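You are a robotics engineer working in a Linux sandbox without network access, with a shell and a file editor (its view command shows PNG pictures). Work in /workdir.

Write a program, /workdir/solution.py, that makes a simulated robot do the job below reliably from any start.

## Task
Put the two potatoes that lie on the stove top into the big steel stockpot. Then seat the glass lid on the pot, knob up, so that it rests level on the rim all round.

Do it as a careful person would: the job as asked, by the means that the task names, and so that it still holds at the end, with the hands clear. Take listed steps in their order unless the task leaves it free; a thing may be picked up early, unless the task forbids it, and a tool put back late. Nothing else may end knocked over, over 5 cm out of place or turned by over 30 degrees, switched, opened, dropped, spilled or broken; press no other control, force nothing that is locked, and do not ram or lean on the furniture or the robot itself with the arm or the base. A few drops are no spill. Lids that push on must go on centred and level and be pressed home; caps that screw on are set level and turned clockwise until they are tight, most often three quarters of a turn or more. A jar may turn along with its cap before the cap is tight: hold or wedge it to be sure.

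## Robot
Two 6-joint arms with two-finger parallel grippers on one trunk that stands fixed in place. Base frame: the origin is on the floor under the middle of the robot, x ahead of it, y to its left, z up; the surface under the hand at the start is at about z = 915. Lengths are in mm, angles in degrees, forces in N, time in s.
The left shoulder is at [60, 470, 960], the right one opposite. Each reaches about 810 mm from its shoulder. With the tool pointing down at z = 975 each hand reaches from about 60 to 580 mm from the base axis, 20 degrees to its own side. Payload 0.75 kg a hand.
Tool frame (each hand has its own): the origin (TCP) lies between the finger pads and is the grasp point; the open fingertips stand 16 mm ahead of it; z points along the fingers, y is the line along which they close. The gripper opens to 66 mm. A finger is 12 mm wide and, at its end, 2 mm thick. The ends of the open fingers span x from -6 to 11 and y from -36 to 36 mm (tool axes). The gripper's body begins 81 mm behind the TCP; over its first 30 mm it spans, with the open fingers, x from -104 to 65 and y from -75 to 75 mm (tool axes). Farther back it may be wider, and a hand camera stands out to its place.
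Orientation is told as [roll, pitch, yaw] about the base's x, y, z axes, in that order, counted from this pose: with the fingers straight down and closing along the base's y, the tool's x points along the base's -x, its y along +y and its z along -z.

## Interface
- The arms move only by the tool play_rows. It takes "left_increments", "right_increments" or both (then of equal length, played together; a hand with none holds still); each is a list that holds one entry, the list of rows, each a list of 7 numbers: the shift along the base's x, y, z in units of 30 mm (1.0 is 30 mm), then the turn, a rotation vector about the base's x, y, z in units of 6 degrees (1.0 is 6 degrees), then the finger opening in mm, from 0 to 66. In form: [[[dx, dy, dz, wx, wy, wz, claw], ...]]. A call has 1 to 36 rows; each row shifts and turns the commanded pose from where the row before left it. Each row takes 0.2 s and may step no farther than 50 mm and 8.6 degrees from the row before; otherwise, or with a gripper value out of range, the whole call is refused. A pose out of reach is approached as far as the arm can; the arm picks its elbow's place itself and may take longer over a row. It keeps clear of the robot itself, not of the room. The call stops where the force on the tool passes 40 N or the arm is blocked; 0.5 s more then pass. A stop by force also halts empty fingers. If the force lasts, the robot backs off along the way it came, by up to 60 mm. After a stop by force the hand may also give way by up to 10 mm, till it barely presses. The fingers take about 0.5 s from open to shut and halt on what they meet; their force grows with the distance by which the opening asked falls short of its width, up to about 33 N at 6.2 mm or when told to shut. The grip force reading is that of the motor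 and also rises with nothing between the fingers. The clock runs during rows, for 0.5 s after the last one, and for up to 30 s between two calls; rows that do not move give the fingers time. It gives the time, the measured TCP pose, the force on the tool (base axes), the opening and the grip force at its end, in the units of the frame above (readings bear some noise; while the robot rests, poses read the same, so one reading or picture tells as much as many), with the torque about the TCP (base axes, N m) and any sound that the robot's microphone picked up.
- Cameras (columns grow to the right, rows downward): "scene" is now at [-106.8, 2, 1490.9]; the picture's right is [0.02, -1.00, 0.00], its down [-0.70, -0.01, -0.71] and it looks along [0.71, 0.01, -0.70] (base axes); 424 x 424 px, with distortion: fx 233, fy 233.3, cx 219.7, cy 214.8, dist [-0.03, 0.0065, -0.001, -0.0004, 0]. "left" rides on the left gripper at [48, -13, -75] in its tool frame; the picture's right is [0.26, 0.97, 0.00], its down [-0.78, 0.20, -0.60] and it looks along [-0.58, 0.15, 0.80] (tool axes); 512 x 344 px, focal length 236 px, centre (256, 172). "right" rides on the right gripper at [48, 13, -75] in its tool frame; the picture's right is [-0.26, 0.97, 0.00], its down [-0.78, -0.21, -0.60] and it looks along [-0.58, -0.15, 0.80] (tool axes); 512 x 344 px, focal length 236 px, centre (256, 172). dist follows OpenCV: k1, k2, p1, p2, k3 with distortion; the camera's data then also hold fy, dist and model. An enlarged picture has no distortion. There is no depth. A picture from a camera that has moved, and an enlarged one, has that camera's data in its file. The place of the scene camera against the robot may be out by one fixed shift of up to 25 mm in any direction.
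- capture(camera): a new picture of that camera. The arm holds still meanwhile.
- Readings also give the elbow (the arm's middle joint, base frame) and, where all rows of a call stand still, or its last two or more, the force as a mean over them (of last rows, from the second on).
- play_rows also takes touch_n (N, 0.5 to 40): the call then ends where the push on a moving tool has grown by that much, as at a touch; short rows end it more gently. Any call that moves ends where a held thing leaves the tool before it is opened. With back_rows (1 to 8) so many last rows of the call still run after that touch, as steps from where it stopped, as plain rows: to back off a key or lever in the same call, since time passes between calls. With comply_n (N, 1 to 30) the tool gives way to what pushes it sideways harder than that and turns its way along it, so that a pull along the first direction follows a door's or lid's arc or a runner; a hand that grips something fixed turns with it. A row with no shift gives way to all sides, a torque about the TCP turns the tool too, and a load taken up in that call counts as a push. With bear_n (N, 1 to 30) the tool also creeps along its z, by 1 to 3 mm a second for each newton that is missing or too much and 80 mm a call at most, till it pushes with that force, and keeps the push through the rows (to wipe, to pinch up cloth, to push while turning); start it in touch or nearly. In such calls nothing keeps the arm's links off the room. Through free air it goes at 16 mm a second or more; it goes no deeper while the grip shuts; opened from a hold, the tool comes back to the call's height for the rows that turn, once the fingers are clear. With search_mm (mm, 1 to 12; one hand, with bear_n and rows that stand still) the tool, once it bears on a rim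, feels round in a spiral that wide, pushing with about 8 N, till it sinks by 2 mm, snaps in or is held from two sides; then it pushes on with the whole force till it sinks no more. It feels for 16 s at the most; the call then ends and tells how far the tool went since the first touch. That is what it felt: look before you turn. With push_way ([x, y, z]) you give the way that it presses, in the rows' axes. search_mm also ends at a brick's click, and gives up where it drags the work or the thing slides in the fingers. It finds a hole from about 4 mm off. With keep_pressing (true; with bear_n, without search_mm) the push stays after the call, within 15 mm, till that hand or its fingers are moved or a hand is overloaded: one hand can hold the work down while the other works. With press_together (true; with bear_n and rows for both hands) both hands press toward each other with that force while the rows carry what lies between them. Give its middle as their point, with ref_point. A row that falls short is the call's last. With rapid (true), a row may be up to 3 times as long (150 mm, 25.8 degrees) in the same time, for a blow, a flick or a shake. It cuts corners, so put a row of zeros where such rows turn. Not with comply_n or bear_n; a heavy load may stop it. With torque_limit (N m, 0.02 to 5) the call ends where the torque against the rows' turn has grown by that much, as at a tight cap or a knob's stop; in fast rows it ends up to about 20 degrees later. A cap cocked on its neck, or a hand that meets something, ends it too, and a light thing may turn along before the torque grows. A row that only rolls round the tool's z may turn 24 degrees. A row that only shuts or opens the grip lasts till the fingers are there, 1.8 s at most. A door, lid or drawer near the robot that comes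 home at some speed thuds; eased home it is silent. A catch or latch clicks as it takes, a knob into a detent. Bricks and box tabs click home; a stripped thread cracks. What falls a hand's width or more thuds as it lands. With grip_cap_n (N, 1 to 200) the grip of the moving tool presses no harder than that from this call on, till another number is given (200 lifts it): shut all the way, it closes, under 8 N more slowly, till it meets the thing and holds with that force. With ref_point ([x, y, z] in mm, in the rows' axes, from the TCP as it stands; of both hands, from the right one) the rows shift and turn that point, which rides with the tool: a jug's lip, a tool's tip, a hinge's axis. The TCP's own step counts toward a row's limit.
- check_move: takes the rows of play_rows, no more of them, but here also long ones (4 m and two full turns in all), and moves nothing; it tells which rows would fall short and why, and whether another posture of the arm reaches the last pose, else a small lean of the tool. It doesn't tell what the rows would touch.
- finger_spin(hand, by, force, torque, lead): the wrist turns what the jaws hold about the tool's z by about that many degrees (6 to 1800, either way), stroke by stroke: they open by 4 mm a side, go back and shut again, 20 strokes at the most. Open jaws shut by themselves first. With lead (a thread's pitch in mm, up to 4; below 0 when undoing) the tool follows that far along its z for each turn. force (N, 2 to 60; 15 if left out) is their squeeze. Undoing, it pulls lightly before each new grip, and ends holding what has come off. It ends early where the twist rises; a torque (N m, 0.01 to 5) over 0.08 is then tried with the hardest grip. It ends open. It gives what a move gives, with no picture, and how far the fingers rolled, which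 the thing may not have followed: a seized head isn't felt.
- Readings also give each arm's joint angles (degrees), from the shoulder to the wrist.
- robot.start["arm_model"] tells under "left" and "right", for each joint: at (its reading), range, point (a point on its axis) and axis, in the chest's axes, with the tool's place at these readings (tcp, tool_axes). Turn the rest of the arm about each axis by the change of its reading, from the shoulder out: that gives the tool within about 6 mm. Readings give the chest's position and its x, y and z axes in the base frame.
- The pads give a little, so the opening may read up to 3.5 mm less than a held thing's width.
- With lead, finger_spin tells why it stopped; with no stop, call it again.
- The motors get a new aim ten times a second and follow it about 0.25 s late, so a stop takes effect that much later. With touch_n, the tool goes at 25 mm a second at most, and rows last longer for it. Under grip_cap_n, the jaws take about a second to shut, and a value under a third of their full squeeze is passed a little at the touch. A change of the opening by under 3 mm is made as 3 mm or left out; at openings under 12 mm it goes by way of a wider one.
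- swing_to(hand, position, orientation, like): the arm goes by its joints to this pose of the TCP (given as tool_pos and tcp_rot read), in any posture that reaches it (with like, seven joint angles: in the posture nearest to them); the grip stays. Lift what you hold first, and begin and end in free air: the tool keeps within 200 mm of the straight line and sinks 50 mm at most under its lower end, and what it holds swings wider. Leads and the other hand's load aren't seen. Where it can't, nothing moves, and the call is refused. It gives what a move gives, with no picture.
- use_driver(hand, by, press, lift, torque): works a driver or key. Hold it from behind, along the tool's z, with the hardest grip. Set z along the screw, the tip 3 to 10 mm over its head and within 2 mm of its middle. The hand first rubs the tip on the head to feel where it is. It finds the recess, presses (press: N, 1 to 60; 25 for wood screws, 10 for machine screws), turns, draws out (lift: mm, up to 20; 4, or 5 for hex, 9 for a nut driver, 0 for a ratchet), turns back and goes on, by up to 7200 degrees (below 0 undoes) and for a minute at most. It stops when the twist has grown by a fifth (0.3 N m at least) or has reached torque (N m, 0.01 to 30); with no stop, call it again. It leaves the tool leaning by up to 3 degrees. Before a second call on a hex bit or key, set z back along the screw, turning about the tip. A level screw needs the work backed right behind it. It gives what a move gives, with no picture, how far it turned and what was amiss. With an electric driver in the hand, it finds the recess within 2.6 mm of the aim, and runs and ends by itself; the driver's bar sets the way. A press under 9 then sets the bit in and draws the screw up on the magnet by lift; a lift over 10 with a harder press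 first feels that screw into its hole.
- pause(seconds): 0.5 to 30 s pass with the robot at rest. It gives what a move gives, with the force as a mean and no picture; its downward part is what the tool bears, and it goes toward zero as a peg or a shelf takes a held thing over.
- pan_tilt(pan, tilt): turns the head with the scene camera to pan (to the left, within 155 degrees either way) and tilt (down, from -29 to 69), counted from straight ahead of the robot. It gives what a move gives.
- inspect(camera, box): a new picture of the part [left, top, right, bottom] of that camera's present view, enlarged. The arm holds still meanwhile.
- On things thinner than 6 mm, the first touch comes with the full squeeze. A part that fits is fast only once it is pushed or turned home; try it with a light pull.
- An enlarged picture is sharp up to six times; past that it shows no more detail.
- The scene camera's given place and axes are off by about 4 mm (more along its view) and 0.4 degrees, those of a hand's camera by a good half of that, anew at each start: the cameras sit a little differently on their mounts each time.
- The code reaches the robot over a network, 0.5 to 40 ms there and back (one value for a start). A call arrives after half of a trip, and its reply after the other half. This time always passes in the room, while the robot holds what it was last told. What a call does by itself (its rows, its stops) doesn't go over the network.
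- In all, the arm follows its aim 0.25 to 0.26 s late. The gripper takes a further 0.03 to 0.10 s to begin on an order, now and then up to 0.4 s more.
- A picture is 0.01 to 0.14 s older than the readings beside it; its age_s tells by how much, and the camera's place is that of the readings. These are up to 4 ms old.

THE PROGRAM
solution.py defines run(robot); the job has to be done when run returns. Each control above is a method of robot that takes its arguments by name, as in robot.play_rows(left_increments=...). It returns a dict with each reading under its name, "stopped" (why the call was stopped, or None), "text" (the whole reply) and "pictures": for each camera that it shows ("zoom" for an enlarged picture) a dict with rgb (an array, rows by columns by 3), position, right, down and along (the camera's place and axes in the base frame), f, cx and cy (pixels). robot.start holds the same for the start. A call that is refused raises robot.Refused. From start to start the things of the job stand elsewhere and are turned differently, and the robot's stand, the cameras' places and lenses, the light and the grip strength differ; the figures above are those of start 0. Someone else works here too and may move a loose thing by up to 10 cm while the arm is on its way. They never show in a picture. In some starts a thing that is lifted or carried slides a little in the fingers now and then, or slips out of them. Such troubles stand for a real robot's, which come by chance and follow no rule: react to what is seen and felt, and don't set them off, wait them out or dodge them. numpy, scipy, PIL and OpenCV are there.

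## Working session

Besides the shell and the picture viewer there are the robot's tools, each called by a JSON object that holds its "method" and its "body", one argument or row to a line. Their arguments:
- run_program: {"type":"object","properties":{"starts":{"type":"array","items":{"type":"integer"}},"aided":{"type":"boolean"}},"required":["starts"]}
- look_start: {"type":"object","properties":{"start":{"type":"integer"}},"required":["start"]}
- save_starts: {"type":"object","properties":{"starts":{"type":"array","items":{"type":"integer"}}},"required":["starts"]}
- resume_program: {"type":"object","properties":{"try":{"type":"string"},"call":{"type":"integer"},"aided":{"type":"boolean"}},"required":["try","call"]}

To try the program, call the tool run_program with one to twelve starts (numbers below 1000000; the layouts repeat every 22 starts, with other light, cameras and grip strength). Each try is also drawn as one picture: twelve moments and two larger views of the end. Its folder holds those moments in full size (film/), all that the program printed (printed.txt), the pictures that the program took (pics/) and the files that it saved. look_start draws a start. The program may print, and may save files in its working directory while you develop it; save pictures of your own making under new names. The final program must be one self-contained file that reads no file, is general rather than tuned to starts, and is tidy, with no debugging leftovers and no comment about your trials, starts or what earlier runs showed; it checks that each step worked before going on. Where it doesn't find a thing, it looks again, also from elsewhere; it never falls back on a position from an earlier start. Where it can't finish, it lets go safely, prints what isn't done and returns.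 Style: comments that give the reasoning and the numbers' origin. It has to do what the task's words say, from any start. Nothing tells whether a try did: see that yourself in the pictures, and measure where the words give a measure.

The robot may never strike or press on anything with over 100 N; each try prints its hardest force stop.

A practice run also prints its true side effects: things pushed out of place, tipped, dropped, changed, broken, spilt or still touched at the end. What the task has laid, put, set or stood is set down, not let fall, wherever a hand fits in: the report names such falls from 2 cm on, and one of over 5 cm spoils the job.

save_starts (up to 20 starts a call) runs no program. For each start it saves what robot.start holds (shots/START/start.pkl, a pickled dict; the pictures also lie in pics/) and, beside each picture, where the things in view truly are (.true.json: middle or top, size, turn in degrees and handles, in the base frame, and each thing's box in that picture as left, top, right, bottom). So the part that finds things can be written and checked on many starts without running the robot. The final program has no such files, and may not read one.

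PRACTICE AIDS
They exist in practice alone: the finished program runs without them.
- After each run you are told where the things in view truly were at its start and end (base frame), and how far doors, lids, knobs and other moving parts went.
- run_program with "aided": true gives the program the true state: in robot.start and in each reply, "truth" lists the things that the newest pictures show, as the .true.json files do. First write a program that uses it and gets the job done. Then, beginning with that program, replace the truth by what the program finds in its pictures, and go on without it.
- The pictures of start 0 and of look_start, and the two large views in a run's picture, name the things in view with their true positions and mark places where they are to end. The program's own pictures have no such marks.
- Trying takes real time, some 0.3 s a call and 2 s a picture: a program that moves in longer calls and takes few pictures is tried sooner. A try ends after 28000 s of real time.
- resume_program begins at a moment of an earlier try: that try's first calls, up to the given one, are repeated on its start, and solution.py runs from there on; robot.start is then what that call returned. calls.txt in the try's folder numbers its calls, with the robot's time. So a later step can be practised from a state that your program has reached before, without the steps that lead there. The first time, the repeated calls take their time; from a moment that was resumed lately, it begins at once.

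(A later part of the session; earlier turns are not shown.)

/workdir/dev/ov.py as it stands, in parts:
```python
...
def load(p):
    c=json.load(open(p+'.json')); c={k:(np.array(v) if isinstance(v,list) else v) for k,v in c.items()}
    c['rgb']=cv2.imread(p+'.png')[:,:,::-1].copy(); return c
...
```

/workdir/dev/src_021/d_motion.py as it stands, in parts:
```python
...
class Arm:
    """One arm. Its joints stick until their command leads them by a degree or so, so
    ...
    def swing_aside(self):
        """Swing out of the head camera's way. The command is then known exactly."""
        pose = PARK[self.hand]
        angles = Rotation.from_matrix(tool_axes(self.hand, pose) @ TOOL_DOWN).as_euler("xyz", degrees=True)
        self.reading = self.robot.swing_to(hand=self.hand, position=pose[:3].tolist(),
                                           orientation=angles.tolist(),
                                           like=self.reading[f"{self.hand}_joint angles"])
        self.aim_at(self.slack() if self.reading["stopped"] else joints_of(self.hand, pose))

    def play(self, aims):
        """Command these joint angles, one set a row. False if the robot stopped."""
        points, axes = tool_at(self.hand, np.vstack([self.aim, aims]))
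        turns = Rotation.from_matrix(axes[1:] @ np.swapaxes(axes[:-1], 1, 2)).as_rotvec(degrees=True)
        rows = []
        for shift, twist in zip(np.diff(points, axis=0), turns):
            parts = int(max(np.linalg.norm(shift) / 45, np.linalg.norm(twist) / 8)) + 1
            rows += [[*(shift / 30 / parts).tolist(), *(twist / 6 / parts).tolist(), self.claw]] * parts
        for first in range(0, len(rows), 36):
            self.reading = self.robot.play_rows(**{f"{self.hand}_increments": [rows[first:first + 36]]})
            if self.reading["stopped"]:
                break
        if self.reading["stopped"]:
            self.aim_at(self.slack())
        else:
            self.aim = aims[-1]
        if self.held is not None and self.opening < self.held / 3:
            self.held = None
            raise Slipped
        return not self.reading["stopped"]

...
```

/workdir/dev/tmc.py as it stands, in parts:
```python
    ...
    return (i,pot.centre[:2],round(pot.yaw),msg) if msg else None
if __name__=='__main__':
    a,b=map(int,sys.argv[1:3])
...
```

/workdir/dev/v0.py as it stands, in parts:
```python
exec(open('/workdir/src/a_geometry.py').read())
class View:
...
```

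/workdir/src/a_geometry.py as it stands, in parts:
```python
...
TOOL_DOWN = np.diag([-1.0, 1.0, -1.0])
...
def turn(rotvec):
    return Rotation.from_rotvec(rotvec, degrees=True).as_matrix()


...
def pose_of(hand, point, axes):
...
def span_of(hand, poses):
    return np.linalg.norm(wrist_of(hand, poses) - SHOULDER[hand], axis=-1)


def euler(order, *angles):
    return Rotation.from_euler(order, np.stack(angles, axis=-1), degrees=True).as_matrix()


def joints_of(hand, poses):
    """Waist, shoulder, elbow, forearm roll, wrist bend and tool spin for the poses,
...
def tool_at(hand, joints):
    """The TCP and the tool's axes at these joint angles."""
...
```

```bash
cd /workdir && cut -c1-210 runs/026_start5022/trace.txt | sed -n 1,150p
```

```text
   5    2.1 > find_pot ()
   6    2.1      TRUTH P[485, -268, 939] P[660, -302, 936] POT[569, -30, 978] LID[570, 266, 940]
   7    2.1  fit_pot = (Pot([ 557.6  -16.6 1050.4] 90), 0.78)
   7    2.1  fit_level = ([ 557.6  -16.5 1040. ], 0.79)
   7    2.1 > find_potatoes ()
   8    2.1  potatoes_in = (Potato([ 475. -256.  939.] 142 0.80), Potato([ 644.5 -284.5  939. ] 224 0.76))
   8    2.1 plan_pick = ([ 477.8 -277.  1110.     2.1    6.8  -62.1], [ 475.1 -256.5  943.     2.4    6.7  -64.5])
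   8    2.1 > take_potato (, right, Potato([ 475. -256.  939.] 142 0.80))
   8    2.1  plan_pick = ([ 477.8 -277.  1110.     2.1    6.8  -62.1], [ 475.1 -256.5  943.     2.4    6.7  -64.5])
   9    6.4  reach r [ 477.8 -277.  1110.     2.1    6.8  -62.1] -> True off [ 0.4 -1.1 -2. ] op 66.0
  10    6.4  potatoes_in = (Potato([ 475.5 -255.   939. ] 147 0.92))
  11    6.4  potatoes_in = (Potato([ 490.2 -265.1  937.5] 144 0.92))
  11    6.4  align (, [ 14.7 -10.1  -1.5])= None
  11    6.4  plan_pick = ([ 493.6 -286.2 1110.     1.7    6.9  -58.8], [ 490.3 -265.6  941.5    2.     6.8  -61.2])
  12    7.5  reach r [ 493.6 -286.2 1110.     1.7    6.9  -58.8] -> True off [-0.6  0.7  0.7] op 66.0
  14    9.9  reach r [ 492.  -275.9 1025.7    1.8    6.8  -60. ] -> True off [-0.2  0.2 -0.3] op 66.0
  15    9.9  potatoes_in = (Potato([ 488.2 -266.1  937.5] 144 0.93))
  19   13.3  reach r [ 489.1 -271.5  981.9    1.9    6.8  -60.6] -> False off [ 0.8 -0.2  4.9] op 66.0
  20   13.3  potatoes_in = (Potato([ 487.2 -266.6  937.5] 144 0.93))
  22   15.9  reach r [ 487.3 -267.1  941.5    2.     6.8  -61.2] -> True off [-0.  -0.3  0.3] op 66.0
  23   15.9  potatoes_in = (Potato([ 485.9 -267.3  938.4] 142 0.91))
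  24   17.3  grip True 51.5
  24   17.3  align (, [-3.  -1.5 -0. ])= None
  25   20.2  reach r [ 489.3 -288.4 1110.     1.7    6.9  -58.7] -> True off [ 1.6  0.  -2.2] op 50.4
  25   20.2 take_potato = ..
  25   20.2 > lay_in_pot (, right, ..)
  25   20.2  plan_drop = ([ 586.9   17.8 1099.4   62.6   12.3  -28.8], [581.5  22.  959.3  45.3  12.3 -28.8])
  27   27.1  [stopped] stopped in row 1 (right hand):
  30   29.4  [stopped] stopped in row 2 (right hand):
  31   30.2  reach r [ 586.9   17.8 1099.4   62.6   12.3  -28.8] -> False off [-0.4  1.1 -3.8] op 50.4
  31   30.2  > follow_pot ()
  32   30.2       TRUTH P[592, 21, 1090] P[660, -302, 936] POT[569, -30, 978] LID[570, 266, 940]
  32   30.2   fit_level = ([ 569.3  -28.2 1040. ], 0.97)
  32   30.2  follow_pot = True
  33   31.7  lower r [ 585.6   18.9 1064.4   58.3   12.3  -28.8] -> False off [  1.5   0.9 -20.9] op 50.4
  34   32.6  lower r [ 584.2   19.9 1029.3   53.9   12.3  -28.8] -> False off [ 1.6 -0.3  5.1] op 50.4
  35   34.1  lower r [582.9  21.  994.3  49.6  12.3 -28.8] -> False off [-0.8  1.   4.1] op 50.4
  36   35.5  lower r [581.5  22.  959.3  45.3  12.3 -28.8] -> False off [ 0.4  0.7 -1.9] op 50.4
  38   37.5  lower r [581.5  22.  941.4  45.3  12.3 -28.8] -> True off [ 3.1  3.6 15.9] op 50.4
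  39   38.4  release = None
  40   39.5  [stopped] stopped in row 3 (right hand):
  41   40.6  [stopped] stopped in row 2 (right hand):
  41   40.6  reach r [582.9  21.  994.3  49.6  12.3 -28.8] -> False off [ -1.    0.9 -16. ] op 66.0
  42   41.8  [stopped] stopped in row 4 (right hand):
  43   42.9  reach r [ 584.2   19.9 1029.3   53.9   12.3  -28.8] -> False off [  0.6   1.3 -13.2] op 66.0
  44   44.2  reach r [ 585.6   18.9 1064.4   58.3   12.3  -28.8] -> True off [-1.6 -0.1  3.4] op 66.0
  45   45.3  reach r [ 586.9   17.8 1099.4   62.6   12.3  -28.8] -> True off [-2.8  0.1 -2.4] op 66.0
  45   45.3 > count_potatoes (, 1)
  45   45.3  > look_into_pot (, False)
  46   48.4   reach r [ 467.4 -116.7 1125.    24.     0.     0. ] -> True off [3.  1.1 1.4] op 66.0
  47   48.4       TRUTH P[603, 32, 946] P[660, -302, 936] POT[569, -30, 978] LID[570, 266, 940]
  47   48.4   potatoes_in = (Potato([609.8  46.8 944.5] -6 0.67))
  47   48.4  look_into_pot = (Potato([609.8  46.8 944.5] -6 0.67))
  48   51.6 reach r [ 250. -400. 1170.    0.    0.    0.] -> True off [ -3.5  -1.1 -14. ] op 66.0
  48   51.6 > find_pot ()
  50   51.6  fit_pot = (Pot([ 569.7  -28.  1039.9] 90), 0.78)
  50   51.6  fit_level = ([ 569.6  -28.  1040. ], 0.79)
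  50   51.6 > find_potatoes ()
  51   51.6  potatoes_in = (Potato([ 655. -296.  939.] 226 0.76))
  51   51.6 plan_pick = ([ 589.  -343.8 1110.    23.5    9.7   34.2], [ 653.6 -297.   942.6   24.     8.6   31.4])
  51   51.6 > take_potato (, right, Potato([ 655. -296.  939.] 226 0.76))
  51   51.6  plan_pick = ([ 589.  -343.8 1110.    23.5    9.7   34.2], [ 653.6 -297.   942.6   24.     8.6   31.4])
  53   56.5  reach r [ 589.  -343.8 1110.    23.5    9.7   34.2] -> True off [ 2.2  2.3 -0.2] op 66.0
  54   56.5  potatoes_in = (Potato([ 652.5 -295.   939. ] 42 0.86))
  55   56.5  potatoes_in = (Potato([ 660.1 -301.4  940.9] 46 0.90))
  55   56.5  align (, [ 7.6 -6.4  1.9])= None
  55   56.5  plan_pick = ([ 594.9 -348.7 1110.    23.4   10.    34.8], [ 658.7 -302.4  944.5   23.9    8.8   32. ])
  56   57.4  reach r [ 594.9 -348.7 1110.    23.4   10.    34.8] -> True off [-3.3 -0.  -1.6] op 66.0
  58   60.0  reach r [ 626.8 -325.6 1027.2   23.7    9.4   33.4] -> True off [-0.3  0.3 -0.6] op 66.0
  59   60.0  potatoes_in = (Potato([ 657.4 -299.8  940.5] 48 0.90))
  61   62.1  reach r [ 640.7 -311.9  983.9   23.8    9.    32.4] -> True off [-0.3  1.  -1.3] op 66.0
  62   62.1  potatoes_in = (Potato([ 657.  -298.3  938.1] 48 0.92))
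  65   65.5  reach r [ 655.6 -299.3  941.7   23.9    8.7   31.6] -> True off [-0.3  0.5  0.7] op 66.0
  66   65.5  potatoes_in = (Potato([ 656.  -296.7  936.2] 50 0.84))
  67   67.1  grip True 55.1
  67   67.1  align (, [-3.1  3.1 -2.8])= None
  71   72.3  reach r [ 590.8 -344.  1110.    23.5    9.8   34.3] -> True off [-0.4 -0.5  1.5] op 54.9
  71   72.3 take_potato = ..
  71   72.3 > lay_in_pot (, right, ..)
  71   72.3  plan_drop = ([ 614.6  -35.3 1095.7   58.   -13.2   36.1], [625.3 -33.3 962.4  43.6 -13.2  36.1])
  73   78.1  [stopped] stopped in row 1 (right hand):
  76   80.4  [stopped] stopped in row 1 (right hand):
  77   81.1  reach r [ 614.6  -35.3 1095.7   58.   -13.2   36.1] -> False off [-0.7  1.2 -2.1] op 54.9
  77   81.1  > follow_pot ()
  78   81.1       TRUTH P[603, 32, 946] P[623, -40, 1085] POT[569, -30, 978] LID[570, 266, 940]
  78   81.1   fit_level = ([ 574.1  -31.5 1040. ], 0.96)
  78   81.1  follow_pot = True
  79   82.7  lower r [ 617.3  -34.8 1062.4   54.4  -13.2   36.1] -> False off [  1.5   2.1 -12.2] op 54.9
  80   83.9  lower r [ 620.   -34.3 1029.    50.8  -13.2   36.1] -> False off [-1.   0.8  7.4] op 54.9
  81   85.4  lower r [622.6 -33.8 995.7  47.2 -13.2  36.1] -> False off [ 0.8 -3.2 -4.4] op 54.6
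  82   86.5  lower r [625.3 -33.3 962.4  43.6 -13.2  36.1] -> False off [ 1.1 -0.8  0.2] op 54.6
  85   89.3  lower r [625.3 -33.3 937.7  43.6 -13.2  36.1] -> True off [ 2.   0.  17.6] op 54.6
  86   90.4  release = None
  88   92.2  reach r [622.6 -33.8 995.7  47.2 -13.2  36.1] -> False off [ 1.6 -1.7  6.2] op 66.0
  89   93.0  [stopped] stopped in row 2 (right hand):
  90   94.1  [stopped] stopped in row 1 (right hand):
  90   94.1  reach r [ 620.   -34.3 1029.    50.8  -13.2   36.1] -> False off [  0.9  -0.1 -16.9] op 66.0
  91   95.3  [stopped] stopped in row 3 (right hand):
  92   96.4  reach r [ 617.3  -34.8 1062.4   54.4  -13.2   36.1] -> False off [  1.2  -0.3 -14.6] op 66.0
  93   97.7  reach r [ 614.6  -35.3 1095.7   58.   -13.2   36.1] -> True off [0.9 0.1 3.6] op 66.0
  93   97.7 > count_potatoes (, 2)
  93   97.7  > look_into_pot (, False)
  94  101.0   reach r [ 467.6 -122.3 1125.    24.     0.     0. ] -> True off [-0.4 -0.6 -4.7] op 66.0
  95  101.0       TRUTH P[603, 35, 945] P[639, -42, 941] POT[570, -30, 978] LID[570, 266, 940]
  95  101.0   potatoes_in = (Potato([610.6  51.5 944.5] 165 0.73), Potato([646.6 -24.  944.5] 76 0.71))
  95  101.0  look_into_pot = (Potato([610.6  51.5 944.5] 165 0.73), Potato([646.6 -24.  944.5] 76 0.71))
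  96  104.4 reach r [ 250. -400. 1170.    0.    0.    0.] -> True off [-0.9  2.3  0. ] op 66.0
  96  104.4 > find_lid ()
  97  104.4  fit_level = ([ 577.5  -36.1 1040. ], 0.25)
  97  104.4  fit_level = ([ 576.4  -21.9 1083. ], 0.15)
  97  104.4  fit_level = ([ 573.9  -37.6 1040. ], 0.31)
  97  104.4  fit_lid = None
  99  104.4  fit_level = ([577.6 264.8 915. ], 0.65)
  99  104.4  fit_level = ([577.  265.2 958. ], 0.79)
  99  104.4  fit_level = ([575.7 263.8 915. ], 0.91)
  99  104.4  fit_lid = [577.6 264.8 915. ]
  99  104.4 find_lid = [577.6 264.8 915. ]
  99  104.4 > find_pot ()
 101  104.4  fit_pot = (Pot([ 575.2  -31.6 1040. ] 90), 0.77)
 101  104.4  fit_level = ([ 575.4  -31.6 1040. ], 0.78)
 101  104.4 plan_lid = (left, 52.00, 60.00)
 101  104.4 > take_lid (, left, [577.6 264.8 915. ], 52.00)
 102  108.7  reach l [ 513.8  290.1 1110.    52.    -0.    -0. ] -> True off [ 2.  -0.6 -5.3] op 66.0
 103  110.8  reach l [ 513.8  290.1 1011.6   52.    -0.    -0. ] -> True off [-0.4  0.8  1.4] op 66.0
 104  110.8  fit_level = ([575.4 263.6 915. ], 0.78)
 105  110.8  fit_knob = ([566.2 260.4 950. ], 1.02)
 108  114.1  reach l [535.6 273.1 975.9  52.    0.    0. ] -> True off [-0.5  1.1 -1.6] op 66.0
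 109  114.1  fit_knob = ([564.4 258.4 951.5], 1.02)
 110  115.5  reach l [562.9 259.  952.7  52.    0.    0. ] -> True off [-0.2  0.5  1.1] op 66.0
 111  115.5  fit_knob = ([563.6 258.  953.1], 0.93)
 112  116.9  grip True 41.1
 112  116.9  align (, [-11.8  -5.6  38.1])= None
 112  116.9 take_lid = True
 112  116.9 > set_lid (, left, 52.00, 915.00)
 114  119.5  [stopped] stopped in row 2 (left hand): the held thing left the tool; the comman
 114  119.5  SLIPPED in reach
 114  119.5  SLIPPED in set_lid
 115  120.8 release = None
 116  122.8 reach l [ 563.   256.6 1130.    53.    -0.1   -0.4] -> True off [-1.7 -2.  -2.1] op 65.8
 117  126.7 reach l [ 250.  430. 1170.    0.    0.    0.] -> True off [ 1.3  1.3 -3.5] op 65.8
 117  126.7 > find_lid ()
 118  126.7      TRUTH P[603, 35, 945] P[639, -42, 941] POT[570, -30, 978] LID[565, 263, 940]
 118  126.7  fit_level = ([ 565.6  -41.7 1040. ], 0.25)
 118  126.7  fit_level = ([ 565.4  -34.4 1083. ], 0.11)
 118  126.7  fit_level = ([ 560.3  -43.2 1040. ], 0.30)
 118  126.7  fit_lid = None
 120  126.7  fit_level = ([560.9 256.2 915. ], 0.67)
 120  126.7  fit_level = ([560.5 256.6 958. ], 0.84)
 120  126.7  fit_level = ([559.1 255.4 915. ], 0.94)
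 120  126.7  fit_lid = [560.9 256.2 915. ]
```

```bash
cd /workdir && cat dev/build.sh && cat dev/rl.py && cat > dev/tail_probe.py <<'E'

def run(robot):
    print(robot.start["text"])
    a=Arm(robot,"right")
    print(a.pose, span_of("right",a.pose))
E
dev/build.sh dev dev/tail_probe.py
```

```text
#!/bin/bash
# build.sh [dev]  -> solution.py
cd /workdir; cat src/a_geometry.py src/b_vision.py src/c_plan.py src/d_motion.py src/e_task.py > solution.py
[ "$1" = dev ] && cat dev/logtail.py >> solution.py
[ -n "$2" ] && cat $2 >> solution.py
python -c "exec(open('solution.py').read())" && wc -l solution.py
import pickle,sys,glob,cv2,numpy as np
def loadlog(d):
    L=pickle.load(open(d+'/log.pkl','rb'))
    for it in L:
        if it['kind']=='pic':
            p=it['pic']; p['rgb']=cv2.imdecode(np.frombuffer(p.pop('png'),np.uint8),1)[:,:,::-1].copy()
    return L
1430 solution.py
```

{"method": "resume_program", "body": {
  "try": "runs/025_start5022",
  "call": 81,
  "aided": true
}}

```text
start 5022: the program ran to its end; ended at 87 s after 0 calls; force stops 1, the hardest at 40 N; side effects: stockpot is still touched; potato is still touched; picture: runs/027_start5022/film.png
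truly, at the start (base frame, mm): potato middle [660.0, -302.0, 936.0], turned 47.0 degrees; stockpot middle [569.0, -30.0, 978.0], turned 90.0 degrees; potato middle [485.0, -268.0, 939.0], turned 150.0 degrees; stockpot lid middle [570.0, 266.0, 940.0], turned 104.0 degrees; oven mitt middle [630.0, -465.0, 943.0]
truly, at the end (base frame, mm): potato middle [650.0, -13.0, 942.0], turned 81.0 degrees; stockpot middle [583.0, -22.0, 978.0], turned 92.0 degrees; potato middle [608.0, 47.0, 944.0], turned -179.0 degrees; stockpot lid middle [570.0, 266.0, 940.0], turned 104.0 degrees; oven knob middle [970.0, -92.0, 1112.0], turned to 0.0 degrees (shut 0.0, open 300.0); back right burner knob middle [970.0, -212.0, 1112.0], turned to 0.0 degrees (shut 0.0, open 270.0); oven door middle [430.0, 3.0, 582.0], turned to -0.0 degrees (shut 0.0, open 88.0); back left burner knob middle [970.0, 218.0, 1112.0], turned to 0.0 degrees (shut 0.0, open 270.0)
truly, parts that move: cooktop light button slides from 0 (shut) to 3 (open) mm: -0 at the start, -0 to -0 on the way, -0 at the end; vent fan button slides from 0 (shut) to 3 (open) mm: -0 at the start, -0 to -0 on the way, -0 at the end; oven knob turns from 0 (shut) to 300 (open) degrees: 0 at the start, 0 to 0 on the way, 0 at the end; back left burner knob turns from 0 (shut) to 270 (open) degrees: 0 at the start, 0 to 0 on the way, 0 at the end; back right burner knob turns from 0 (shut) to 270 (open) degrees: 0 at the start, 0 to 0 on the way, 0 at the end; oven door turns from 0 (shut) to 88 (open) degrees: -0 at the start, -0 to -0 on the way, -0 at the end; front right burner knob turns from 0 (shut) to 270 (open) degrees: 0 at the start, 0 to 0 on the way, 0 at the end; microwave turntable turns from 0 (shut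) to 360 (open) degrees: 0 at the start, 0 to 0 on the way, 0 at the end
time: 86.9
left_tool_pos: [252.8, 429.7, 1166.2]
left_tcp_rot: [0.2, 1.0, -11.9]
left_ft_force: [-0.4, 0.0, 0.1]
left_ft_torque: [0.03, -0.02, -0.01]
left_opening: 66.0
left_grip_force: 0.0
left_joint angles: [12.1, -26.1, 0.0, 94.6, -0.2, 112.6, 0.1]
left_elbow: [-16.9, 486.1, 1256.0]
right_tool_pos: [643.9, -6.0, 953.8]
right_tcp_rot: [-33.4, -41.9, 70.3]
right_ft_force: [-3.2, -2.4, 5.2]
right_ft_torque: [-0.1, 0.67, 0.27]
right_opening: 65.5
right_grip_force: 0.1
right_joint angles: [41.8, 67.7, 0.0, 10.9, -16.1, 52.1, -11.3]
right_elbow: [284.1, -270.1, 1019.2]
right hand out of reach, approached as far as the arm can: row 1 (row 1: the arm is stretched; short by 34.0 mm and 0.0 degrees)
right joints allow a turn about the tool's z of: [180.0, -160.0]
chest position: [-0.3, -0.2, 960.0]
chest axes: [[1.0, 0.0, 0.0002], [0.0, 1.0, 0.0002], [-0.0002, -0.0002, 1.0]]
head pan, tilt: [3.2, 48.0]
stops so far: 1, the hardest at 40 N
[643.9         -6.         953.8         50.29912335 -11.43477601
  18.72229642] 605.6480386985089
```

```bash
cd /workdir && cat > dev/tail_probe.py <<'E'

def run(robot):
    np.set_printoptions(precision=1,suppress=True,linewidth=200)
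    print([l for l in robot.start["text"].split("\n") if l.startswith(("right_ft_f","right_joint","right hand","stop","Stop"))], robot.start["stopped"])
    a=Arm(robot,"right")
    print(a.pose, span_of("right",a.pose))
E
dev/build.sh dev dev/tail_probe.py
```

```text
1431 solution.py
```

{"method": "resume_program", "body": {
  "try": "runs/025_start5022",
  "call": 68,
  "aided": true
}}

```text
start 5022: the program ran to its end; ended at 75 s after 0 calls; force stops 1, the hardest at 40 N; side effects: potato is still touched; picture: runs/028_start5022/film.png
truly, at the start (base frame, mm): potato middle [660.0, -302.0, 936.0], turned 47.0 degrees; stockpot middle [569.0, -30.0, 978.0], turned 90.0 degrees; potato middle [485.0, -268.0, 939.0], turned 150.0 degrees; stockpot lid middle [570.0, 266.0, 940.0], turned 104.0 degrees; oven mitt middle [630.0, -465.0, 943.0]
truly, at the end (base frame, mm): potato middle [622.0, -36.0, 1084.0], turned 65.0 degrees; stockpot middle [569.0, -30.0, 978.0], turned 90.0 degrees; potato middle [599.0, 36.0, 944.0], turned 179.0 degrees; stockpot lid middle [570.0, 266.0, 940.0], turned 104.0 degrees; oven knob middle [970.0, -92.0, 1112.0], turned to 0.0 degrees (shut 0.0, open 300.0); back right burner knob middle [970.0, -212.0, 1112.0], turned to 0.0 degrees (shut 0.0, open 270.0); cooktop light button middle [687.0, -253.0, 1432.0], slid to -0.0 (shut 0.0, open 3.0); back left burner knob middle [970.0, 218.0, 1112.0], turned to 0.0 degrees (shut 0.0, open 270.0); vent fan button middle [687.0, -315.0, 1432.0], slid to -0.0 (shut 0.0, open 3.0); front right burner knob middle [970.0, -312.0, 1112.0], turned to 0.0 degrees (shut 0.0, open 270.0)
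truly, parts that move: cooktop light button slides from 0 (shut) to 3 (open) mm: -0 at the start, -0 to -0 on the way, -0 at the end; vent fan button slides from 0 (shut) to 3 (open) mm: -0 at the start, -0 to -0 on the way, -0 at the end; oven knob turns from 0 (shut) to 300 (open) degrees: 0 at the start, 0 to 0 on the way, 0 at the end; back left burner knob turns from 0 (shut) to 270 (open) degrees: 0 at the start, 0 to 0 on the way, 0 at the end; back right burner knob turns from 0 (shut) to 270 (open) degrees: 0 at the start, 0 to 0 on the way, 0 at the end; oven door turns from 0 (shut) to 88 (open) degrees: -0 at the start, -0 to -0 on the way, -0 at the end; front right burner knob turns from 0 (shut) to 270 (open) degrees: 0 at the start, 0 to 0 on the way, 0 at the end; microwave turntable turns from 0 (shut) to 360 (open) degrees: 0 at the start, 0 to 0 on the way, 0 at the end
['right_ft_force: [27.2, 26.9, 7.2]', 'right_joint angles: [42.1, 44.4, 0.0, 31.7, -17.2, 50.1, -10.8]', 'stops so far: 1, the hardest at 40 N'] None
[ 611.8  -31.9 1093.7   54.9  -11.9   18.8] 596.0768036382938
```

{"method": "resume_program", "body": {
  "try": "runs/025_start5022",
  "call": 72,
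  "aided": true
}}

```text
start 5022: the program ran to its end; ended at 79 s after 0 calls; force stops 0; side effects: potato is still touched; potato does not stay where it was left; picture: runs/029_start5022/film.png
truly, at the start (base frame, mm): potato middle [660.0, -302.0, 936.0], turned 47.0 degrees; stockpot middle [569.0, -30.0, 978.0], turned 90.0 degrees; potato middle [485.0, -268.0, 939.0], turned 150.0 degrees; stockpot lid middle [570.0, 266.0, 940.0], turned 104.0 degrees; oven mitt middle [630.0, -465.0, 943.0]
truly, at the end (base frame, mm): potato middle [633.0, -28.0, 965.0], turned 66.0 degrees; stockpot middle [569.0, -30.0, 978.0], turned 90.0 degrees; potato middle [599.0, 36.0, 944.0], turned 179.0 degrees; stockpot lid middle [570.0, 266.0, 940.0], turned 104.0 degrees; oven knob middle [970.0, -92.0, 1112.0], turned to 0.0 degrees (shut 0.0, open 300.0); back right burner knob middle [970.0, -212.0, 1112.0], turned to 0.0 degrees (shut 0.0, open 270.0); oven mitt middle [630.0, -465.0, 943.0]; oven door middle [430.0, 3.0, 582.0], turned to -0.0 degrees (shut 0.0, open 88.0)
truly, parts that move: oven knob turns from 0 (shut) to 300 (open) degrees: 0 at the start, 0 to 0 on the way, 0 at the end; back right burner knob turns from 0 (shut) to 270 (open) degrees: 0 at the start, 0 to 0 on the way, 0 at the end; cooktop light button slides from 0 (shut) to 3 (open) mm: -0 at the start, -0 to -0 on the way, -0 at the end; back left burner knob turns from 0 (shut) to 270 (open) degrees: 0 at the start, 0 to 0 on the way, 0 at the end; vent fan button slides from 0 (shut) to 3 (open) mm: -0 at the start, -0 to -0 on the way, -0 at the end; front right burner knob turns from 0 (shut) to 270 (open) degrees: 0 at the start, 0 to 0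 on the way, 0 at the end; oven door turns from 0 (shut) to 88 (open) degrees: -0 at the start, -0 to -0 on the way, -0 at the end
['right_ft_force: [-24.2, -21.7, -5.5]', 'right_joint angles: [42.2, 54.0, 0.0, 32.4, -19.1, 50.1, -8.1]', 'stops so far: 1, the hardest at 40 N'] None
[622.3 -27.1 970.7  45.1 -13.   18.6] 595.4136801146983
```

{"method": "resume_program", "body": {
  "try": "runs/025_start5022",
  "call": 76,
  "aided": true
}}

```text
start 5022: the program ran to its end; ended at 83 s after 0 calls; force stops 0; side effects: stockpot is still touched; potato is still touched; picture: runs/030_start5022/film.png
truly, at the start (base frame, mm): potato middle [660.0, -302.0, 936.0], turned 47.0 degrees; stockpot middle [569.0, -30.0, 978.0], turned 90.0 degrees; potato middle [485.0, -268.0, 939.0], turned 150.0 degrees; stockpot lid middle [570.0, 266.0, 940.0], turned 104.0 degrees; oven mitt middle [630.0, -465.0, 943.0]
truly, at the end (base frame, mm): potato middle [646.0, -14.0, 941.0], turned 65.0 degrees; stockpot middle [582.0, -23.0, 978.0], turned 92.0 degrees; potato middle [609.0, 46.0, 944.0], turned 178.0 degrees; stockpot lid middle [570.0, 266.0, 940.0], turned 104.0 degrees; oven knob middle [970.0, -92.0, 1112.0], turned to 0.0 degrees (shut 0.0, open 300.0); back right burner knob middle [970.0, -212.0, 1112.0], turned to 0.0 degrees (shut 0.0, open 270.0); oven door middle [430.0, 3.0, 582.0], turned to -0.0 degrees (shut 0.0, open 88.0); back left burner knob middle [970.0, 218.0, 1112.0], turned to 0.0 degrees (shut 0.0, open 270.0)
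truly, parts that move: oven knob turns from 0 (shut) to 300 (open) degrees: 0 at the start, 0 to 0 on the way, 0 at the end; back right burner knob turns from 0 (shut) to 270 (open) degrees: 0 at the start, 0 to 0 on the way, 0 at the end; cooktop light button slides from 0 (shut) to 3 (open) mm: -0 at the start, -0 to -0 on the way, -0 at the end; back left burner knob turns from 0 (shut) to 270 (open) degrees: 0 at the start, 0 to 0 on the way, 0 at the end; vent fan button slides from 0 (shut) to 3 (open) mm: -0 at the start, -0 to -0 on the way, -0 at the end; front right burner knob turns from 0 (shut) to 270 (open) degrees: 0 at the start, 0 to 0 on the way, 0 at the end; oven door turns from 0 (shut) to 88 (open) degrees: -0 at the start, -0 to -0 on the way, -0 at the end
['right_ft_force: [-9.5, -8.5, 6.1]', 'right_joint angles: [41.9, 65.3, 0.0, 15.0, -16.2, 51.8, -10.5]', 'stops so far: 1, the hardest at 40 N'] None
[639.8  -7.7 953.5  48.9 -11.5  18.3] 605.1454681257059
```

{"method": "resume_program", "body": {
  "try": "runs/025_start5022",
  "call": 74,
  "aided": true
}}

```text
start 5022: the program ran to its end; ended at 81 s after 0 calls; force stops 0; side effects: potato is still touched; picture: runs/031_start5022/film.png
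truly, at the start (base frame, mm): potato middle [660.0, -302.0, 936.0], turned 47.0 degrees; stockpot middle [569.0, -30.0, 978.0], turned 90.0 degrees; potato middle [485.0, -268.0, 939.0], turned 150.0 degrees; stockpot lid middle [570.0, 266.0, 940.0], turned 104.0 degrees; oven mitt middle [630.0, -465.0, 943.0]
truly, at the end (base frame, mm): potato middle [640.0, -17.0, 947.0], turned 62.0 degrees; stockpot middle [578.0, -26.0, 978.0], turned 91.0 degrees; potato middle [606.0, 41.0, 944.0], turned -179.0 degrees; stockpot lid middle [570.0, 266.0, 940.0], turned 104.0 degrees; oven knob middle [970.0, -92.0, 1112.0], turned to 0.0 degrees (shut 0.0, open 300.0); back right burner knob middle [970.0, -212.0, 1112.0], turned to 0.0 degrees (shut 0.0, open 270.0); oven door middle [430.0, 3.0, 582.0], turned to -0.0 degrees (shut 0.0, open 88.0); back left burner knob middle [970.0, 218.0, 1112.0], turned to 0.0 degrees (shut 0.0, open 270.0); oven mitt middle [630.0, -465.0, 943.0]
truly, parts that move: oven knob turns from 0 (shut) to 300 (open) degrees: 0 at the start, 0 to 0 on the way, 0 at the end; back right burner knob turns from 0 (shut) to 270 (open) degrees: 0 at the start, 0 to 0 on the way, 0 at the end; cooktop light button slides from 0 (shut) to 3 (open) mm: -0 at the start, -0 to -0 on the way, -0 at the end; back left burner knob turns from 0 (shut) to 270 (open) degrees: 0 at the start, 0 to 0 on the way, 0 at the end; vent fan button slides from 0 (shut) to 3 (open) mm: -0 at the start, -0 to -0 on the way, -0 at the end; front right burner knob turns from 0 (shut) to 270 (open) degrees: 0 at the start, 0 to 0 on the way, 0 at the end; oven door turns from 0 (shut) to 88 (open) degrees: -0 at the start, -0 to -0 on the way, -0 at the end
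['right_ft_force: [22.4, 24.8, 7.5]', 'right_joint angles: [42.4, 56.7, 0.0, 31.5, -19.6, 44.4, -6.8]', 'stops so far: 1, the hardest at 40 N'] None
[630.9 -12.4 957.2  49.  -12.2  18.5] 596.2054798088803
```

{"method": "resume_program", "body": {
  "try": "runs/025_start5022",
  "call": 77,
  "aided": true
}}

```text
start 5022: the program ran to its end; ended at 84 s after 0 calls; force stops 0; side effects: stockpot is still touched; potato is still touched; picture: runs/032_start5022/film.png
truly, at the start (base frame, mm): potato middle [660.0, -302.0, 936.0], turned 47.0 degrees; stockpot middle [569.0, -30.0, 978.0], turned 90.0 degrees; potato middle [485.0, -268.0, 939.0], turned 150.0 degrees; stockpot lid middle [570.0, 266.0, 940.0], turned 104.0 degrees; oven mitt middle [630.0, -465.0, 943.0]
truly, at the end (base frame, mm): potato middle [646.0, -14.0, 941.0], turned 65.0 degrees; stockpot middle [582.0, -23.0, 978.0], turned 92.0 degrees; potato middle [609.0, 46.0, 944.0], turned 178.0 degrees; stockpot lid middle [570.0, 266.0, 940.0], turned 104.0 degrees; oven knob middle [970.0, -92.0, 1112.0], turned to 0.0 degrees (shut 0.0, open 300.0); back right burner knob middle [970.0, -212.0, 1112.0], turned to 0.0 degrees (shut 0.0, open 270.0); oven door middle [430.0, 3.0, 582.0], turned to -0.0 degrees (shut 0.0, open 88.0); back left burner knob middle [970.0, 218.0, 1112.0], turned to 0.0 degrees (shut 0.0, open 270.0)
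truly, parts that move: oven knob turns from 0 (shut) to 300 (open) degrees: 0 at the start, 0 to 0 on the way, 0 at the end; back right burner knob turns from 0 (shut) to 270 (open) degrees: 0 at the start, 0 to 0 on the way, 0 at the end; oven door turns from 0 (shut) to 88 (open) degrees: -0 at the start, -0 to -0 on the way, -0 at the end; back left burner knob turns from 0 (shut) to 270 (open) degrees: 0 at the start, 0 to 0 on the way, 0 at the end
['right_ft_force: [2.3, 3.1, 1.3]', 'right_joint angles: [42.0, 65.6, 0.0, 14.2, -16.4, 52.1, -10.9]', 'right hand out of reach, approached as far as the arm can: row 2 (row 2: the arm is stretched; short by 23.0 mm and 2.0 degrees)', 'stops so far: 1, the hardest at 40 N'] None
[640.1  -7.4 955.4  49.1 -11.6  18.6] 605.5253073084722
```

{"method": "resume_program", "body": {
  "try": "runs/025_start5022",
  "call": 79,
  "aided": true
}}

```text
start 5022: the program ran to its end; ended at 85 s after 0 calls; force stops 0; side effects: stockpot is still touched; potato is still touched; picture: runs/033_start5022/film.png
truly, at the start (base frame, mm): potato middle [660.0, -302.0, 936.0], turned 47.0 degrees; stockpot middle [569.0, -30.0, 978.0], turned 90.0 degrees; potato middle [485.0, -268.0, 939.0], turned 150.0 degrees; stockpot lid middle [570.0, 266.0, 940.0], turned 104.0 degrees; oven mitt middle [630.0, -465.0, 943.0]
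truly, at the end (base frame, mm): potato middle [646.0, -14.0, 941.0], turned 65.0 degrees; stockpot middle [582.0, -22.0, 978.0], turned 92.0 degrees; potato middle [610.0, 45.0, 944.0], turned -180.0 degrees; stockpot lid middle [570.0, 266.0, 940.0], turned 104.0 degrees; oven knob middle [970.0, -92.0, 1112.0], turned to 0.0 degrees (shut 0.0, open 300.0); back right burner knob middle [970.0, -212.0, 1112.0], turned to 0.0 degrees (shut 0.0, open 270.0); oven door middle [430.0, 3.0, 582.0], turned to -0.0 degrees (shut 0.0, open 88.0); back left burner knob middle [970.0, 218.0, 1112.0], turned to 0.0 degrees (shut 0.0, open 270.0)
truly, parts that move: oven knob turns from 0 (shut) to 300 (open) degrees: 0 at the start, 0 to 0 on the way, 0 at the end; back right burner knob turns from 0 (shut) to 270 (open) degrees: 0 at the start, 0 to 0 on the way, 0 at the end; oven door turns from 0 (shut) to 88 (open) degrees: -0 at the start, -0 to -0 on the way, -0 at the end; back left burner knob turns from 0 (shut) to 270 (open) degrees: 0 at the start, 0 to 0 on the way, 0 at the end
['right_ft_force: [-1.6, -0.1, 2.2]', 'right_joint angles: [41.8, 67.2, 0.0, 11.5, -16.1, 52.6, -11.6]', 'right hand out of reach, approached as far as the arm can: row 1 (row 1: the arm is stretched; short by 39.0 mm and 2.0 degrees)', 'stops so far: 1, the hardest at 40 N'] None
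[642.6  -7.3 953.9  49.7 -11.5  19. ] 605.636199824807
```

```bash
cd /workdir
cat > dev/fitk.py <<'E'
import sys,glob,pickle,numpy as np
exec(open('/workdir/src/a_geometry.py').read())
np.set_printoptions(precision=2,suppress=True,linewidth=200)
def pose(r,h): return np.array(r[h+'_tool_pos']), euler('xyz',*r[h+'_tcp_rot'])@TOOL_DOWN
def jac(h,q):
    p0,a0=tool_at(h,q); J=np.zeros((6,6))
    for i in range(6):
        d=q.copy(); d[i]+=0.01; p,a=tool_at(h,d)
        J[:3,i]=(p-p0)/1000/np.radians(0.01); J[3:,i]=Rotation.from_matrix(a@a0.T).as_rotvec()/np.radians(0.01)
    return J
def data(dirs):
    out=[]
    for d in dirs:
        try: L=pickle.load(open(d+'/log.pkl','rb'))
        except Exception: continue
        cmd={}
        for it in L:
            if it['kind']=='swing_to':
                kw=it['kw']; cmd[kw['hand']]=(np.array(kw['position']),euler('xyz',*kw['orientation'])@TOOL_DOWN)
            elif it['kind']=='play_rows':
                r=it['read']
                for h in('left','right'):
                    rows=it['kw'].get(h+'_increments')
                    if not rows or h not in cmd: continue
                    if r['stopped'] or any('out of reach' in k for k in r): del cmd[h]; continue
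                    p,a=cmd[h]
                    for row in rows[0]: p=p+30*np.array(row[:3]); a=turn(6*np.array(row[3:6]))@a
                    cmd[h]=(p,a)
                    qc=joints_of(h,pose_of(h,p,a)); ps=pose_of(h,*pose(r,h)); q=joints_of(h,ps)
                    qr=np.delete(r[h+'_joint angles'],2)*([-1,1,1,-1,1,-1] if h=='left' else 1)
                    w=np.r_[r[h+'_ft_force'],r[h+'_ft_torque']]
                    out.append(dict(d=d,h=h,qc=qc,q=q,qr=qr,w=w,tau=jac(h,qr).T@w,span=span_of(h,ps),op=r[h+'_opening'],tag=it['tag']))
    return out
if __name__=='__main__':
    D=data(sorted(glob.glob('runs/021_*')))
    print(len(D))
    for d in sorted({x['d'] for x in D})[:6]:
        X=[x for x in D if x['d']==d and x['h']=='right']
        lead=np.array([x['qc']-x['qr'] for x in X]); tau=np.array([x['tau'] for x in X])
        print(d,len(X),'q-qr',np.mean([x['q']-x['qr'] for x in X],axis=0),np.std([x['q']-x['qr'] for x in X],axis=0))
        for i in range(6):
            A=np.c_[lead[:,i],np.ones(len(X))]; c=np.linalg.lstsq(A,tau[:,i],rcond=None)[0]
            print('  j',i,'K',c,'res Nm',np.std(tau[:,i]-A@c).round(2),'tau sd',tau[:,i].std().round(2),'lead sd',lead[:,i].std().round(2))
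E
python dev/fitk.py
```

```text
990
runs/021_start4005 9 q-qr [ 0.01 -0.12  0.1  -0.02 -0.02  0.06] [0.05 0.08 0.13 0.04 0.07 0.07]
  j 0 K [-2.93 -0.08] res Nm 0.32 tau sd 0.46 lead sd 0.11
  j 1 K [-2.13 -1.75] res Nm 1.59 tau sd 2.66 lead sd 1.0
  j 2 K [-6.57 -1.32] res Nm 1.83 tau sd 2.91 lead sd 0.34
  j 3 K [0.01 0.12] res Nm 0.21 tau sd 0.21 lead sd 0.18
  j 4 K [0.7  0.98] res Nm 1.38 tau sd 1.4 lead sd 0.31
  j 5 K [-0.13  0.04] res Nm 0.02 tau sd 0.03 lead sd 0.14
runs/021_start4007 12 q-qr [ 0.01 -0.11  0.1   0.01 -0.03  0.03] [0.03 0.06 0.07 0.03 0.05 0.03]
  j 0 K [-2.11  0.17] res Nm 0.68 tau sd 0.71 lead sd 0.11
  j 1 K [-0.82 -0.18] res Nm 1.76 tau sd 1.84 lead sd 0.67
  j 2 K [-5.84  0.08] res Nm 2.68 tau sd 3.93 lead sd 0.49
  j 3 K [-0.1   0.04] res Nm 0.09 tau sd 0.09 lead sd 0.11
  j 4 K [-2.49  0.63] res Nm 2.01 tau sd 2.12 lead sd 0.27
  j 5 K [-0.03  0.03] res Nm 0.03 tau sd 0.03 lead sd 0.13
runs/021_start4008 70 q-qr [ 0.   -0.1   0.09  0.    0.    0.04] [0.05 0.04 0.06 0.06 0.06 0.06]
  j 0 K [-1.3   0.19] res Nm 0.9 tau sd 0.96 lead sd 0.24
  j 1 K [-1.23 -1.37] res Nm 2.93 tau sd 3.23 lead sd 1.1
  j 2 K [-5.47 -0.82] res Nm 2.91 tau sd 4.9 lead sd 0.72
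  j 3 K [-0.79  0.04] res Nm 0.47 tau sd 0.53 lead sd 0.32
  j 4 K [1.5  0.34] res Nm 2.73 tau sd 2.81 lead sd 0.45
  j 5 K [-0.23  0.05] res Nm 0.06 tau sd 0.12 lead sd 0.41
runs/021_start4009 76 q-qr [-0.   -0.13  0.13  0.01 -0.04  0.05] [0.04 0.05 0.08 0.06 0.06 0.06]
  j 0 K [-2.8   0.16] res Nm 0.85 tau sd 1.02 lead sd 0.2
  j 1 K [-1.44 -2.14] res Nm 3.08 tau sd 3.82 lead sd 1.58
  j 2 K [-3.96  0.68] res Nm 3.87 tau sd 4.57 lead sd 0.61
  j 3 K [-1.    0.04] res Nm 0.37 tau sd 0.56 lead sd 0.42
  j 4 K [0.69 0.19] res Nm 3.14 tau sd 3.15 lead sd 0.44
  j 5 K [-0.08  0.02] res Nm 0.04 tau sd 0.04 lead sd 0.3
runs/021_start4010 13 q-qr [ 0.01 -0.12  0.09 -0.02  0.    0.04] [0.04 0.06 0.1  0.06 0.06 0.08]
  j 0 K [0.63 0.17] res Nm 0.79 tau sd 0.8 lead sd 0.11
  j 1 K [-1.03 -0.78] res Nm 3.06 tau sd 3.23 lead sd 1.0
  j 2 K [-4.88 -1.35] res Nm 4.3 tau sd 5.13 lead sd 0.57
  j 3 K [-0.49  0.03] res Nm 0.2 tau sd 0.22 lead sd 0.19
  j 4 K [-1.27  0.64] res Nm 3.2 tau sd 3.24 lead sd 0.38
  j 5 K [-0.03 -0.  ] res Nm 0.03 tau sd 0.04 lead sd 0.24
runs/021_start4012 80 q-qr [-0.   -0.14  0.16 -0.01 -0.05  0.05] [0.04 0.05 0.1  0.06 0.07 0.07]
  j 0 K [-0.66  0.03] res Nm 1.11 tau sd 1.12 lead sd 0.16
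  j 1 K [-1.19 -0.88] res Nm 2.59 tau sd 2.94 lead sd 1.18
  j 2 K [-3.73 -2.05] res Nm 3.36 tau sd 4.05 lead sd 0.61
  j 3 K [-0.56  0.01] res Nm 0.27 tau sd 0.3 lead sd 0.23
  j 4 K [1.45 0.16] res Nm 2.95 tau sd 2.99 lead sd 0.3
  j 5 K [-0.08  0.  ] res Nm 0.04 tau sd 0.05 lead sd 0.19
```

```bash
cd /workdir && cat > dev/fitk2.py <<'E'
exec(open('dev/fitk.py').read().split("if __name__")[0])
D=data(sorted(glob.glob('runs/021_*')))
def maps(x,kind,lam=0):
    J=jac(x['h'],x['qr'])
    if kind=='full': return np.linalg.solve(J@J.T+lam**2*np.eye(6),J)[:3]
    if kind=='lin': return np.linalg.solve(J[:3]@J[:3].T+lam**2*np.eye(3),J[:3])
    if kind=='three': 
        M=np.zeros((3,6)); M[:,:3]=np.linalg.solve(J[:3,:3]@J[:3,:3].T+lam**2*np.eye(3),J[:3,:3]); return M
for d in sorted({x['d'] for x in D})[2:7]:
  X=[x for x in D if x['d']==d and x['h']=='right' and x['op']>60]
  if len(X)<25: continue
  print(d,len(X))
  for kind in('full','lin','three'):
    for lam in(0,0.02,0.05):
        A=[];b=[]
        for x in X:
            M=maps(x,kind,lam); A.append(np.c_[M*(x['qc']-x['qr']),M[:,1:3]]); b.append(x['w'][:3])
        A=np.vstack(A); b=np.concatenate(b); c=np.linalg.lstsq(A,b,rcond=None)[0]
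        print('  ',kind,lam,c,'res',np.std(b-A@c).round(2),'sd',b.std().round(2))
E
python dev/fitk2.py
```

```text
runs/021_start4008 37
   full 0 [-1.15 -1.78 -2.44  3.99  1.44  0.05 -1.65 -0.33] res 4.41 sd 8.86
   full 0.02 [-1.18 -1.85 -2.53  3.77  1.45  0.11 -1.7  -0.32] res 4.36 sd 8.86
   full 0.05 [-1.28 -2.14 -2.95  2.96  1.46  0.3  -1.96 -0.28] res 4.23 sd 8.86
   lin 0 [-1.05e+00 -1.89e+00 -1.01e+01  9.28e-01 -5.87e+00  6.31e+11 -1.12e+00 -1.56e+00] res 4.11 sd 8.86
   lin 0.02 [-1.06e+00 -1.90e+00 -1.01e+01  9.19e-01 -5.89e+00  6.32e+11 -1.13e+00 -1.57e+00] res 4.11 sd 8.86
   lin 0.05 [-1.07e+00 -1.94e+00 -1.03e+01  8.69e-01 -5.99e+00  6.38e+11 -1.18e+00 -1.61e+00] res 4.12 sd 8.86
   three 0 [-0.64 -1.8  -3.25 -0.    0.    0.   -1.28 -0.06] res 5.53 sd 8.86
   three 0.02 [-0.64 -1.81 -3.29 -0.    0.    0.   -1.3  -0.07] res 5.53 sd 8.86
   three 0.05 [-0.67 -1.89 -3.49 -0.    0.    0.   -1.38 -0.09] res 5.51 sd 8.86
runs/021_start4009 39
   full 0 [-1.83 -1.52 -1.57  3.93  2.54  0.31 -2.23  0.4 ] res 6.5 sd 9.15
   full 0.02 [-1.85 -1.57 -1.62  3.85  2.55  0.31 -2.31  0.41] res 6.57 sd 9.15
   full 0.05 [-1.98 -1.79 -1.84  3.46  2.51  0.4  -2.63  0.46] res 6.84 sd 9.15
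   lin 0 [-2.20e+00 -2.07e+00 -8.09e+00 -3.88e+00 -6.90e+00  3.60e+11 -2.32e+00 -3.33e-01] res 6.79 sd 9.15
   lin 0.02 [-2.21e+00 -2.07e+00 -8.13e+00 -3.87e+00 -6.94e+00  3.62e+11 -2.32e+00 -3.37e-01] res 6.79 sd 9.15
   lin 0.05 [-2.24e+00 -2.11e+00 -8.35e+00 -3.84e+00 -7.12e+00  3.74e+11 -2.37e+00 -3.62e-01] res 6.8 sd 9.15
   three 0 [-1.43 -1.68 -1.43  0.    0.    0.   -1.99  0.89] res 7.61 sd 9.15
   three 0.02 [-1.45 -1.7  -1.45 -0.    0.    0.   -2.02  0.89] res 7.61 sd 9.15
   three 0.05 [-1.51 -1.77 -1.57  0.    0.    0.   -2.14  0.88] res 7.64 sd 9.15
runs/021_start4012 45
   full 0 [-1.54 -1.38 -1.62  6.05  4.05  2.47 -0.98 -0.43] res 6.04 sd 8.63
   full 0.02 [-1.58 -1.46 -1.71  6.07  4.04  2.47 -1.06 -0.48] res 6.01 sd 8.63
   full 0.05 [-1.72 -1.81 -2.09  5.64  3.76  2.33 -1.45 -0.73] res 5.94 sd 8.63
   lin 0 [-1.17e+00 -2.78e+00 -8.18e+00 -8.28e+00 -6.95e+00 -3.64e+12 -2.47e+00 -3.65e+00] res 5.73 sd 8.63
   lin 0.02 [-1.18e+00 -2.79e+00 -8.23e+00 -8.23e+00 -6.98e+00 -3.67e+12 -2.48e+00 -3.67e+00] res 5.74 sd 8.63
   lin 0.05 [-1.22e+00 -2.86e+00 -8.47e+00 -7.96e+00 -7.11e+00 -3.83e+12 -2.55e+00 -3.79e+00] res 5.75 sd 8.63
   three 0 [-0.84 -1.63 -1.47  0.    0.    0.   -1.35 -0.45] res 6.66 sd 8.63
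   three 0.02 [-0.85 -1.66 -1.52  0.    0.    0.   -1.38 -0.48] res 6.65 sd 8.63
   three 0.05 [-0.91 -1.8  -1.73 -0.    0.    0.   -1.52 -0.61] res 6.6 sd 8.63
runs/021_start4017 58
   full 0 [-0.76 -1.76 -1.87 -6.2   4.63  3.44 -2.82 -1.06] res 6.98 sd 10.91
   full 0.02 [-0.74 -1.85 -1.98 -6.11  4.65  3.38 -2.96 -1.11] res 6.99 sd 10.91
   full 0.05 [-0.6  -2.28 -2.53 -5.79  4.64  3.04 -3.55 -1.31] res 7.05 sd 10.91
   lin 0 [ 3.71e+00 -3.43e+00 -9.07e+00  1.49e+01 -7.76e+00  1.14e+11 -3.46e+00 -3.81e+00] res 7.28 sd 10.91
   lin 0.02 [ 3.70e+00 -3.45e+00 -9.13e+00  1.49e+01 -7.80e+00  1.17e+11 -3.48e+00 -3.83e+00] res 7.29 sd 10.91
   lin 0.05 [ 3.68e+00 -3.52e+00 -9.47e+00  1.51e+01 -8.00e+00  1.30e+11 -3.55e+00 -3.95e+00] res 7.31 sd 10.91
   three 0 [-0.46 -2.22 -2.18  0.    0.    0.   -2.92 -0.54] res 8.29 sd 10.91
   three 0.02 [-0.48 -2.25 -2.24 -0.    0.    0.   -2.96 -0.56] res 8.29 sd 10.91
   three 0.05 [-0.59 -2.4  -2.51 -0.    0.    0.   -3.15 -0.66] res 8.27 sd 10.91
```

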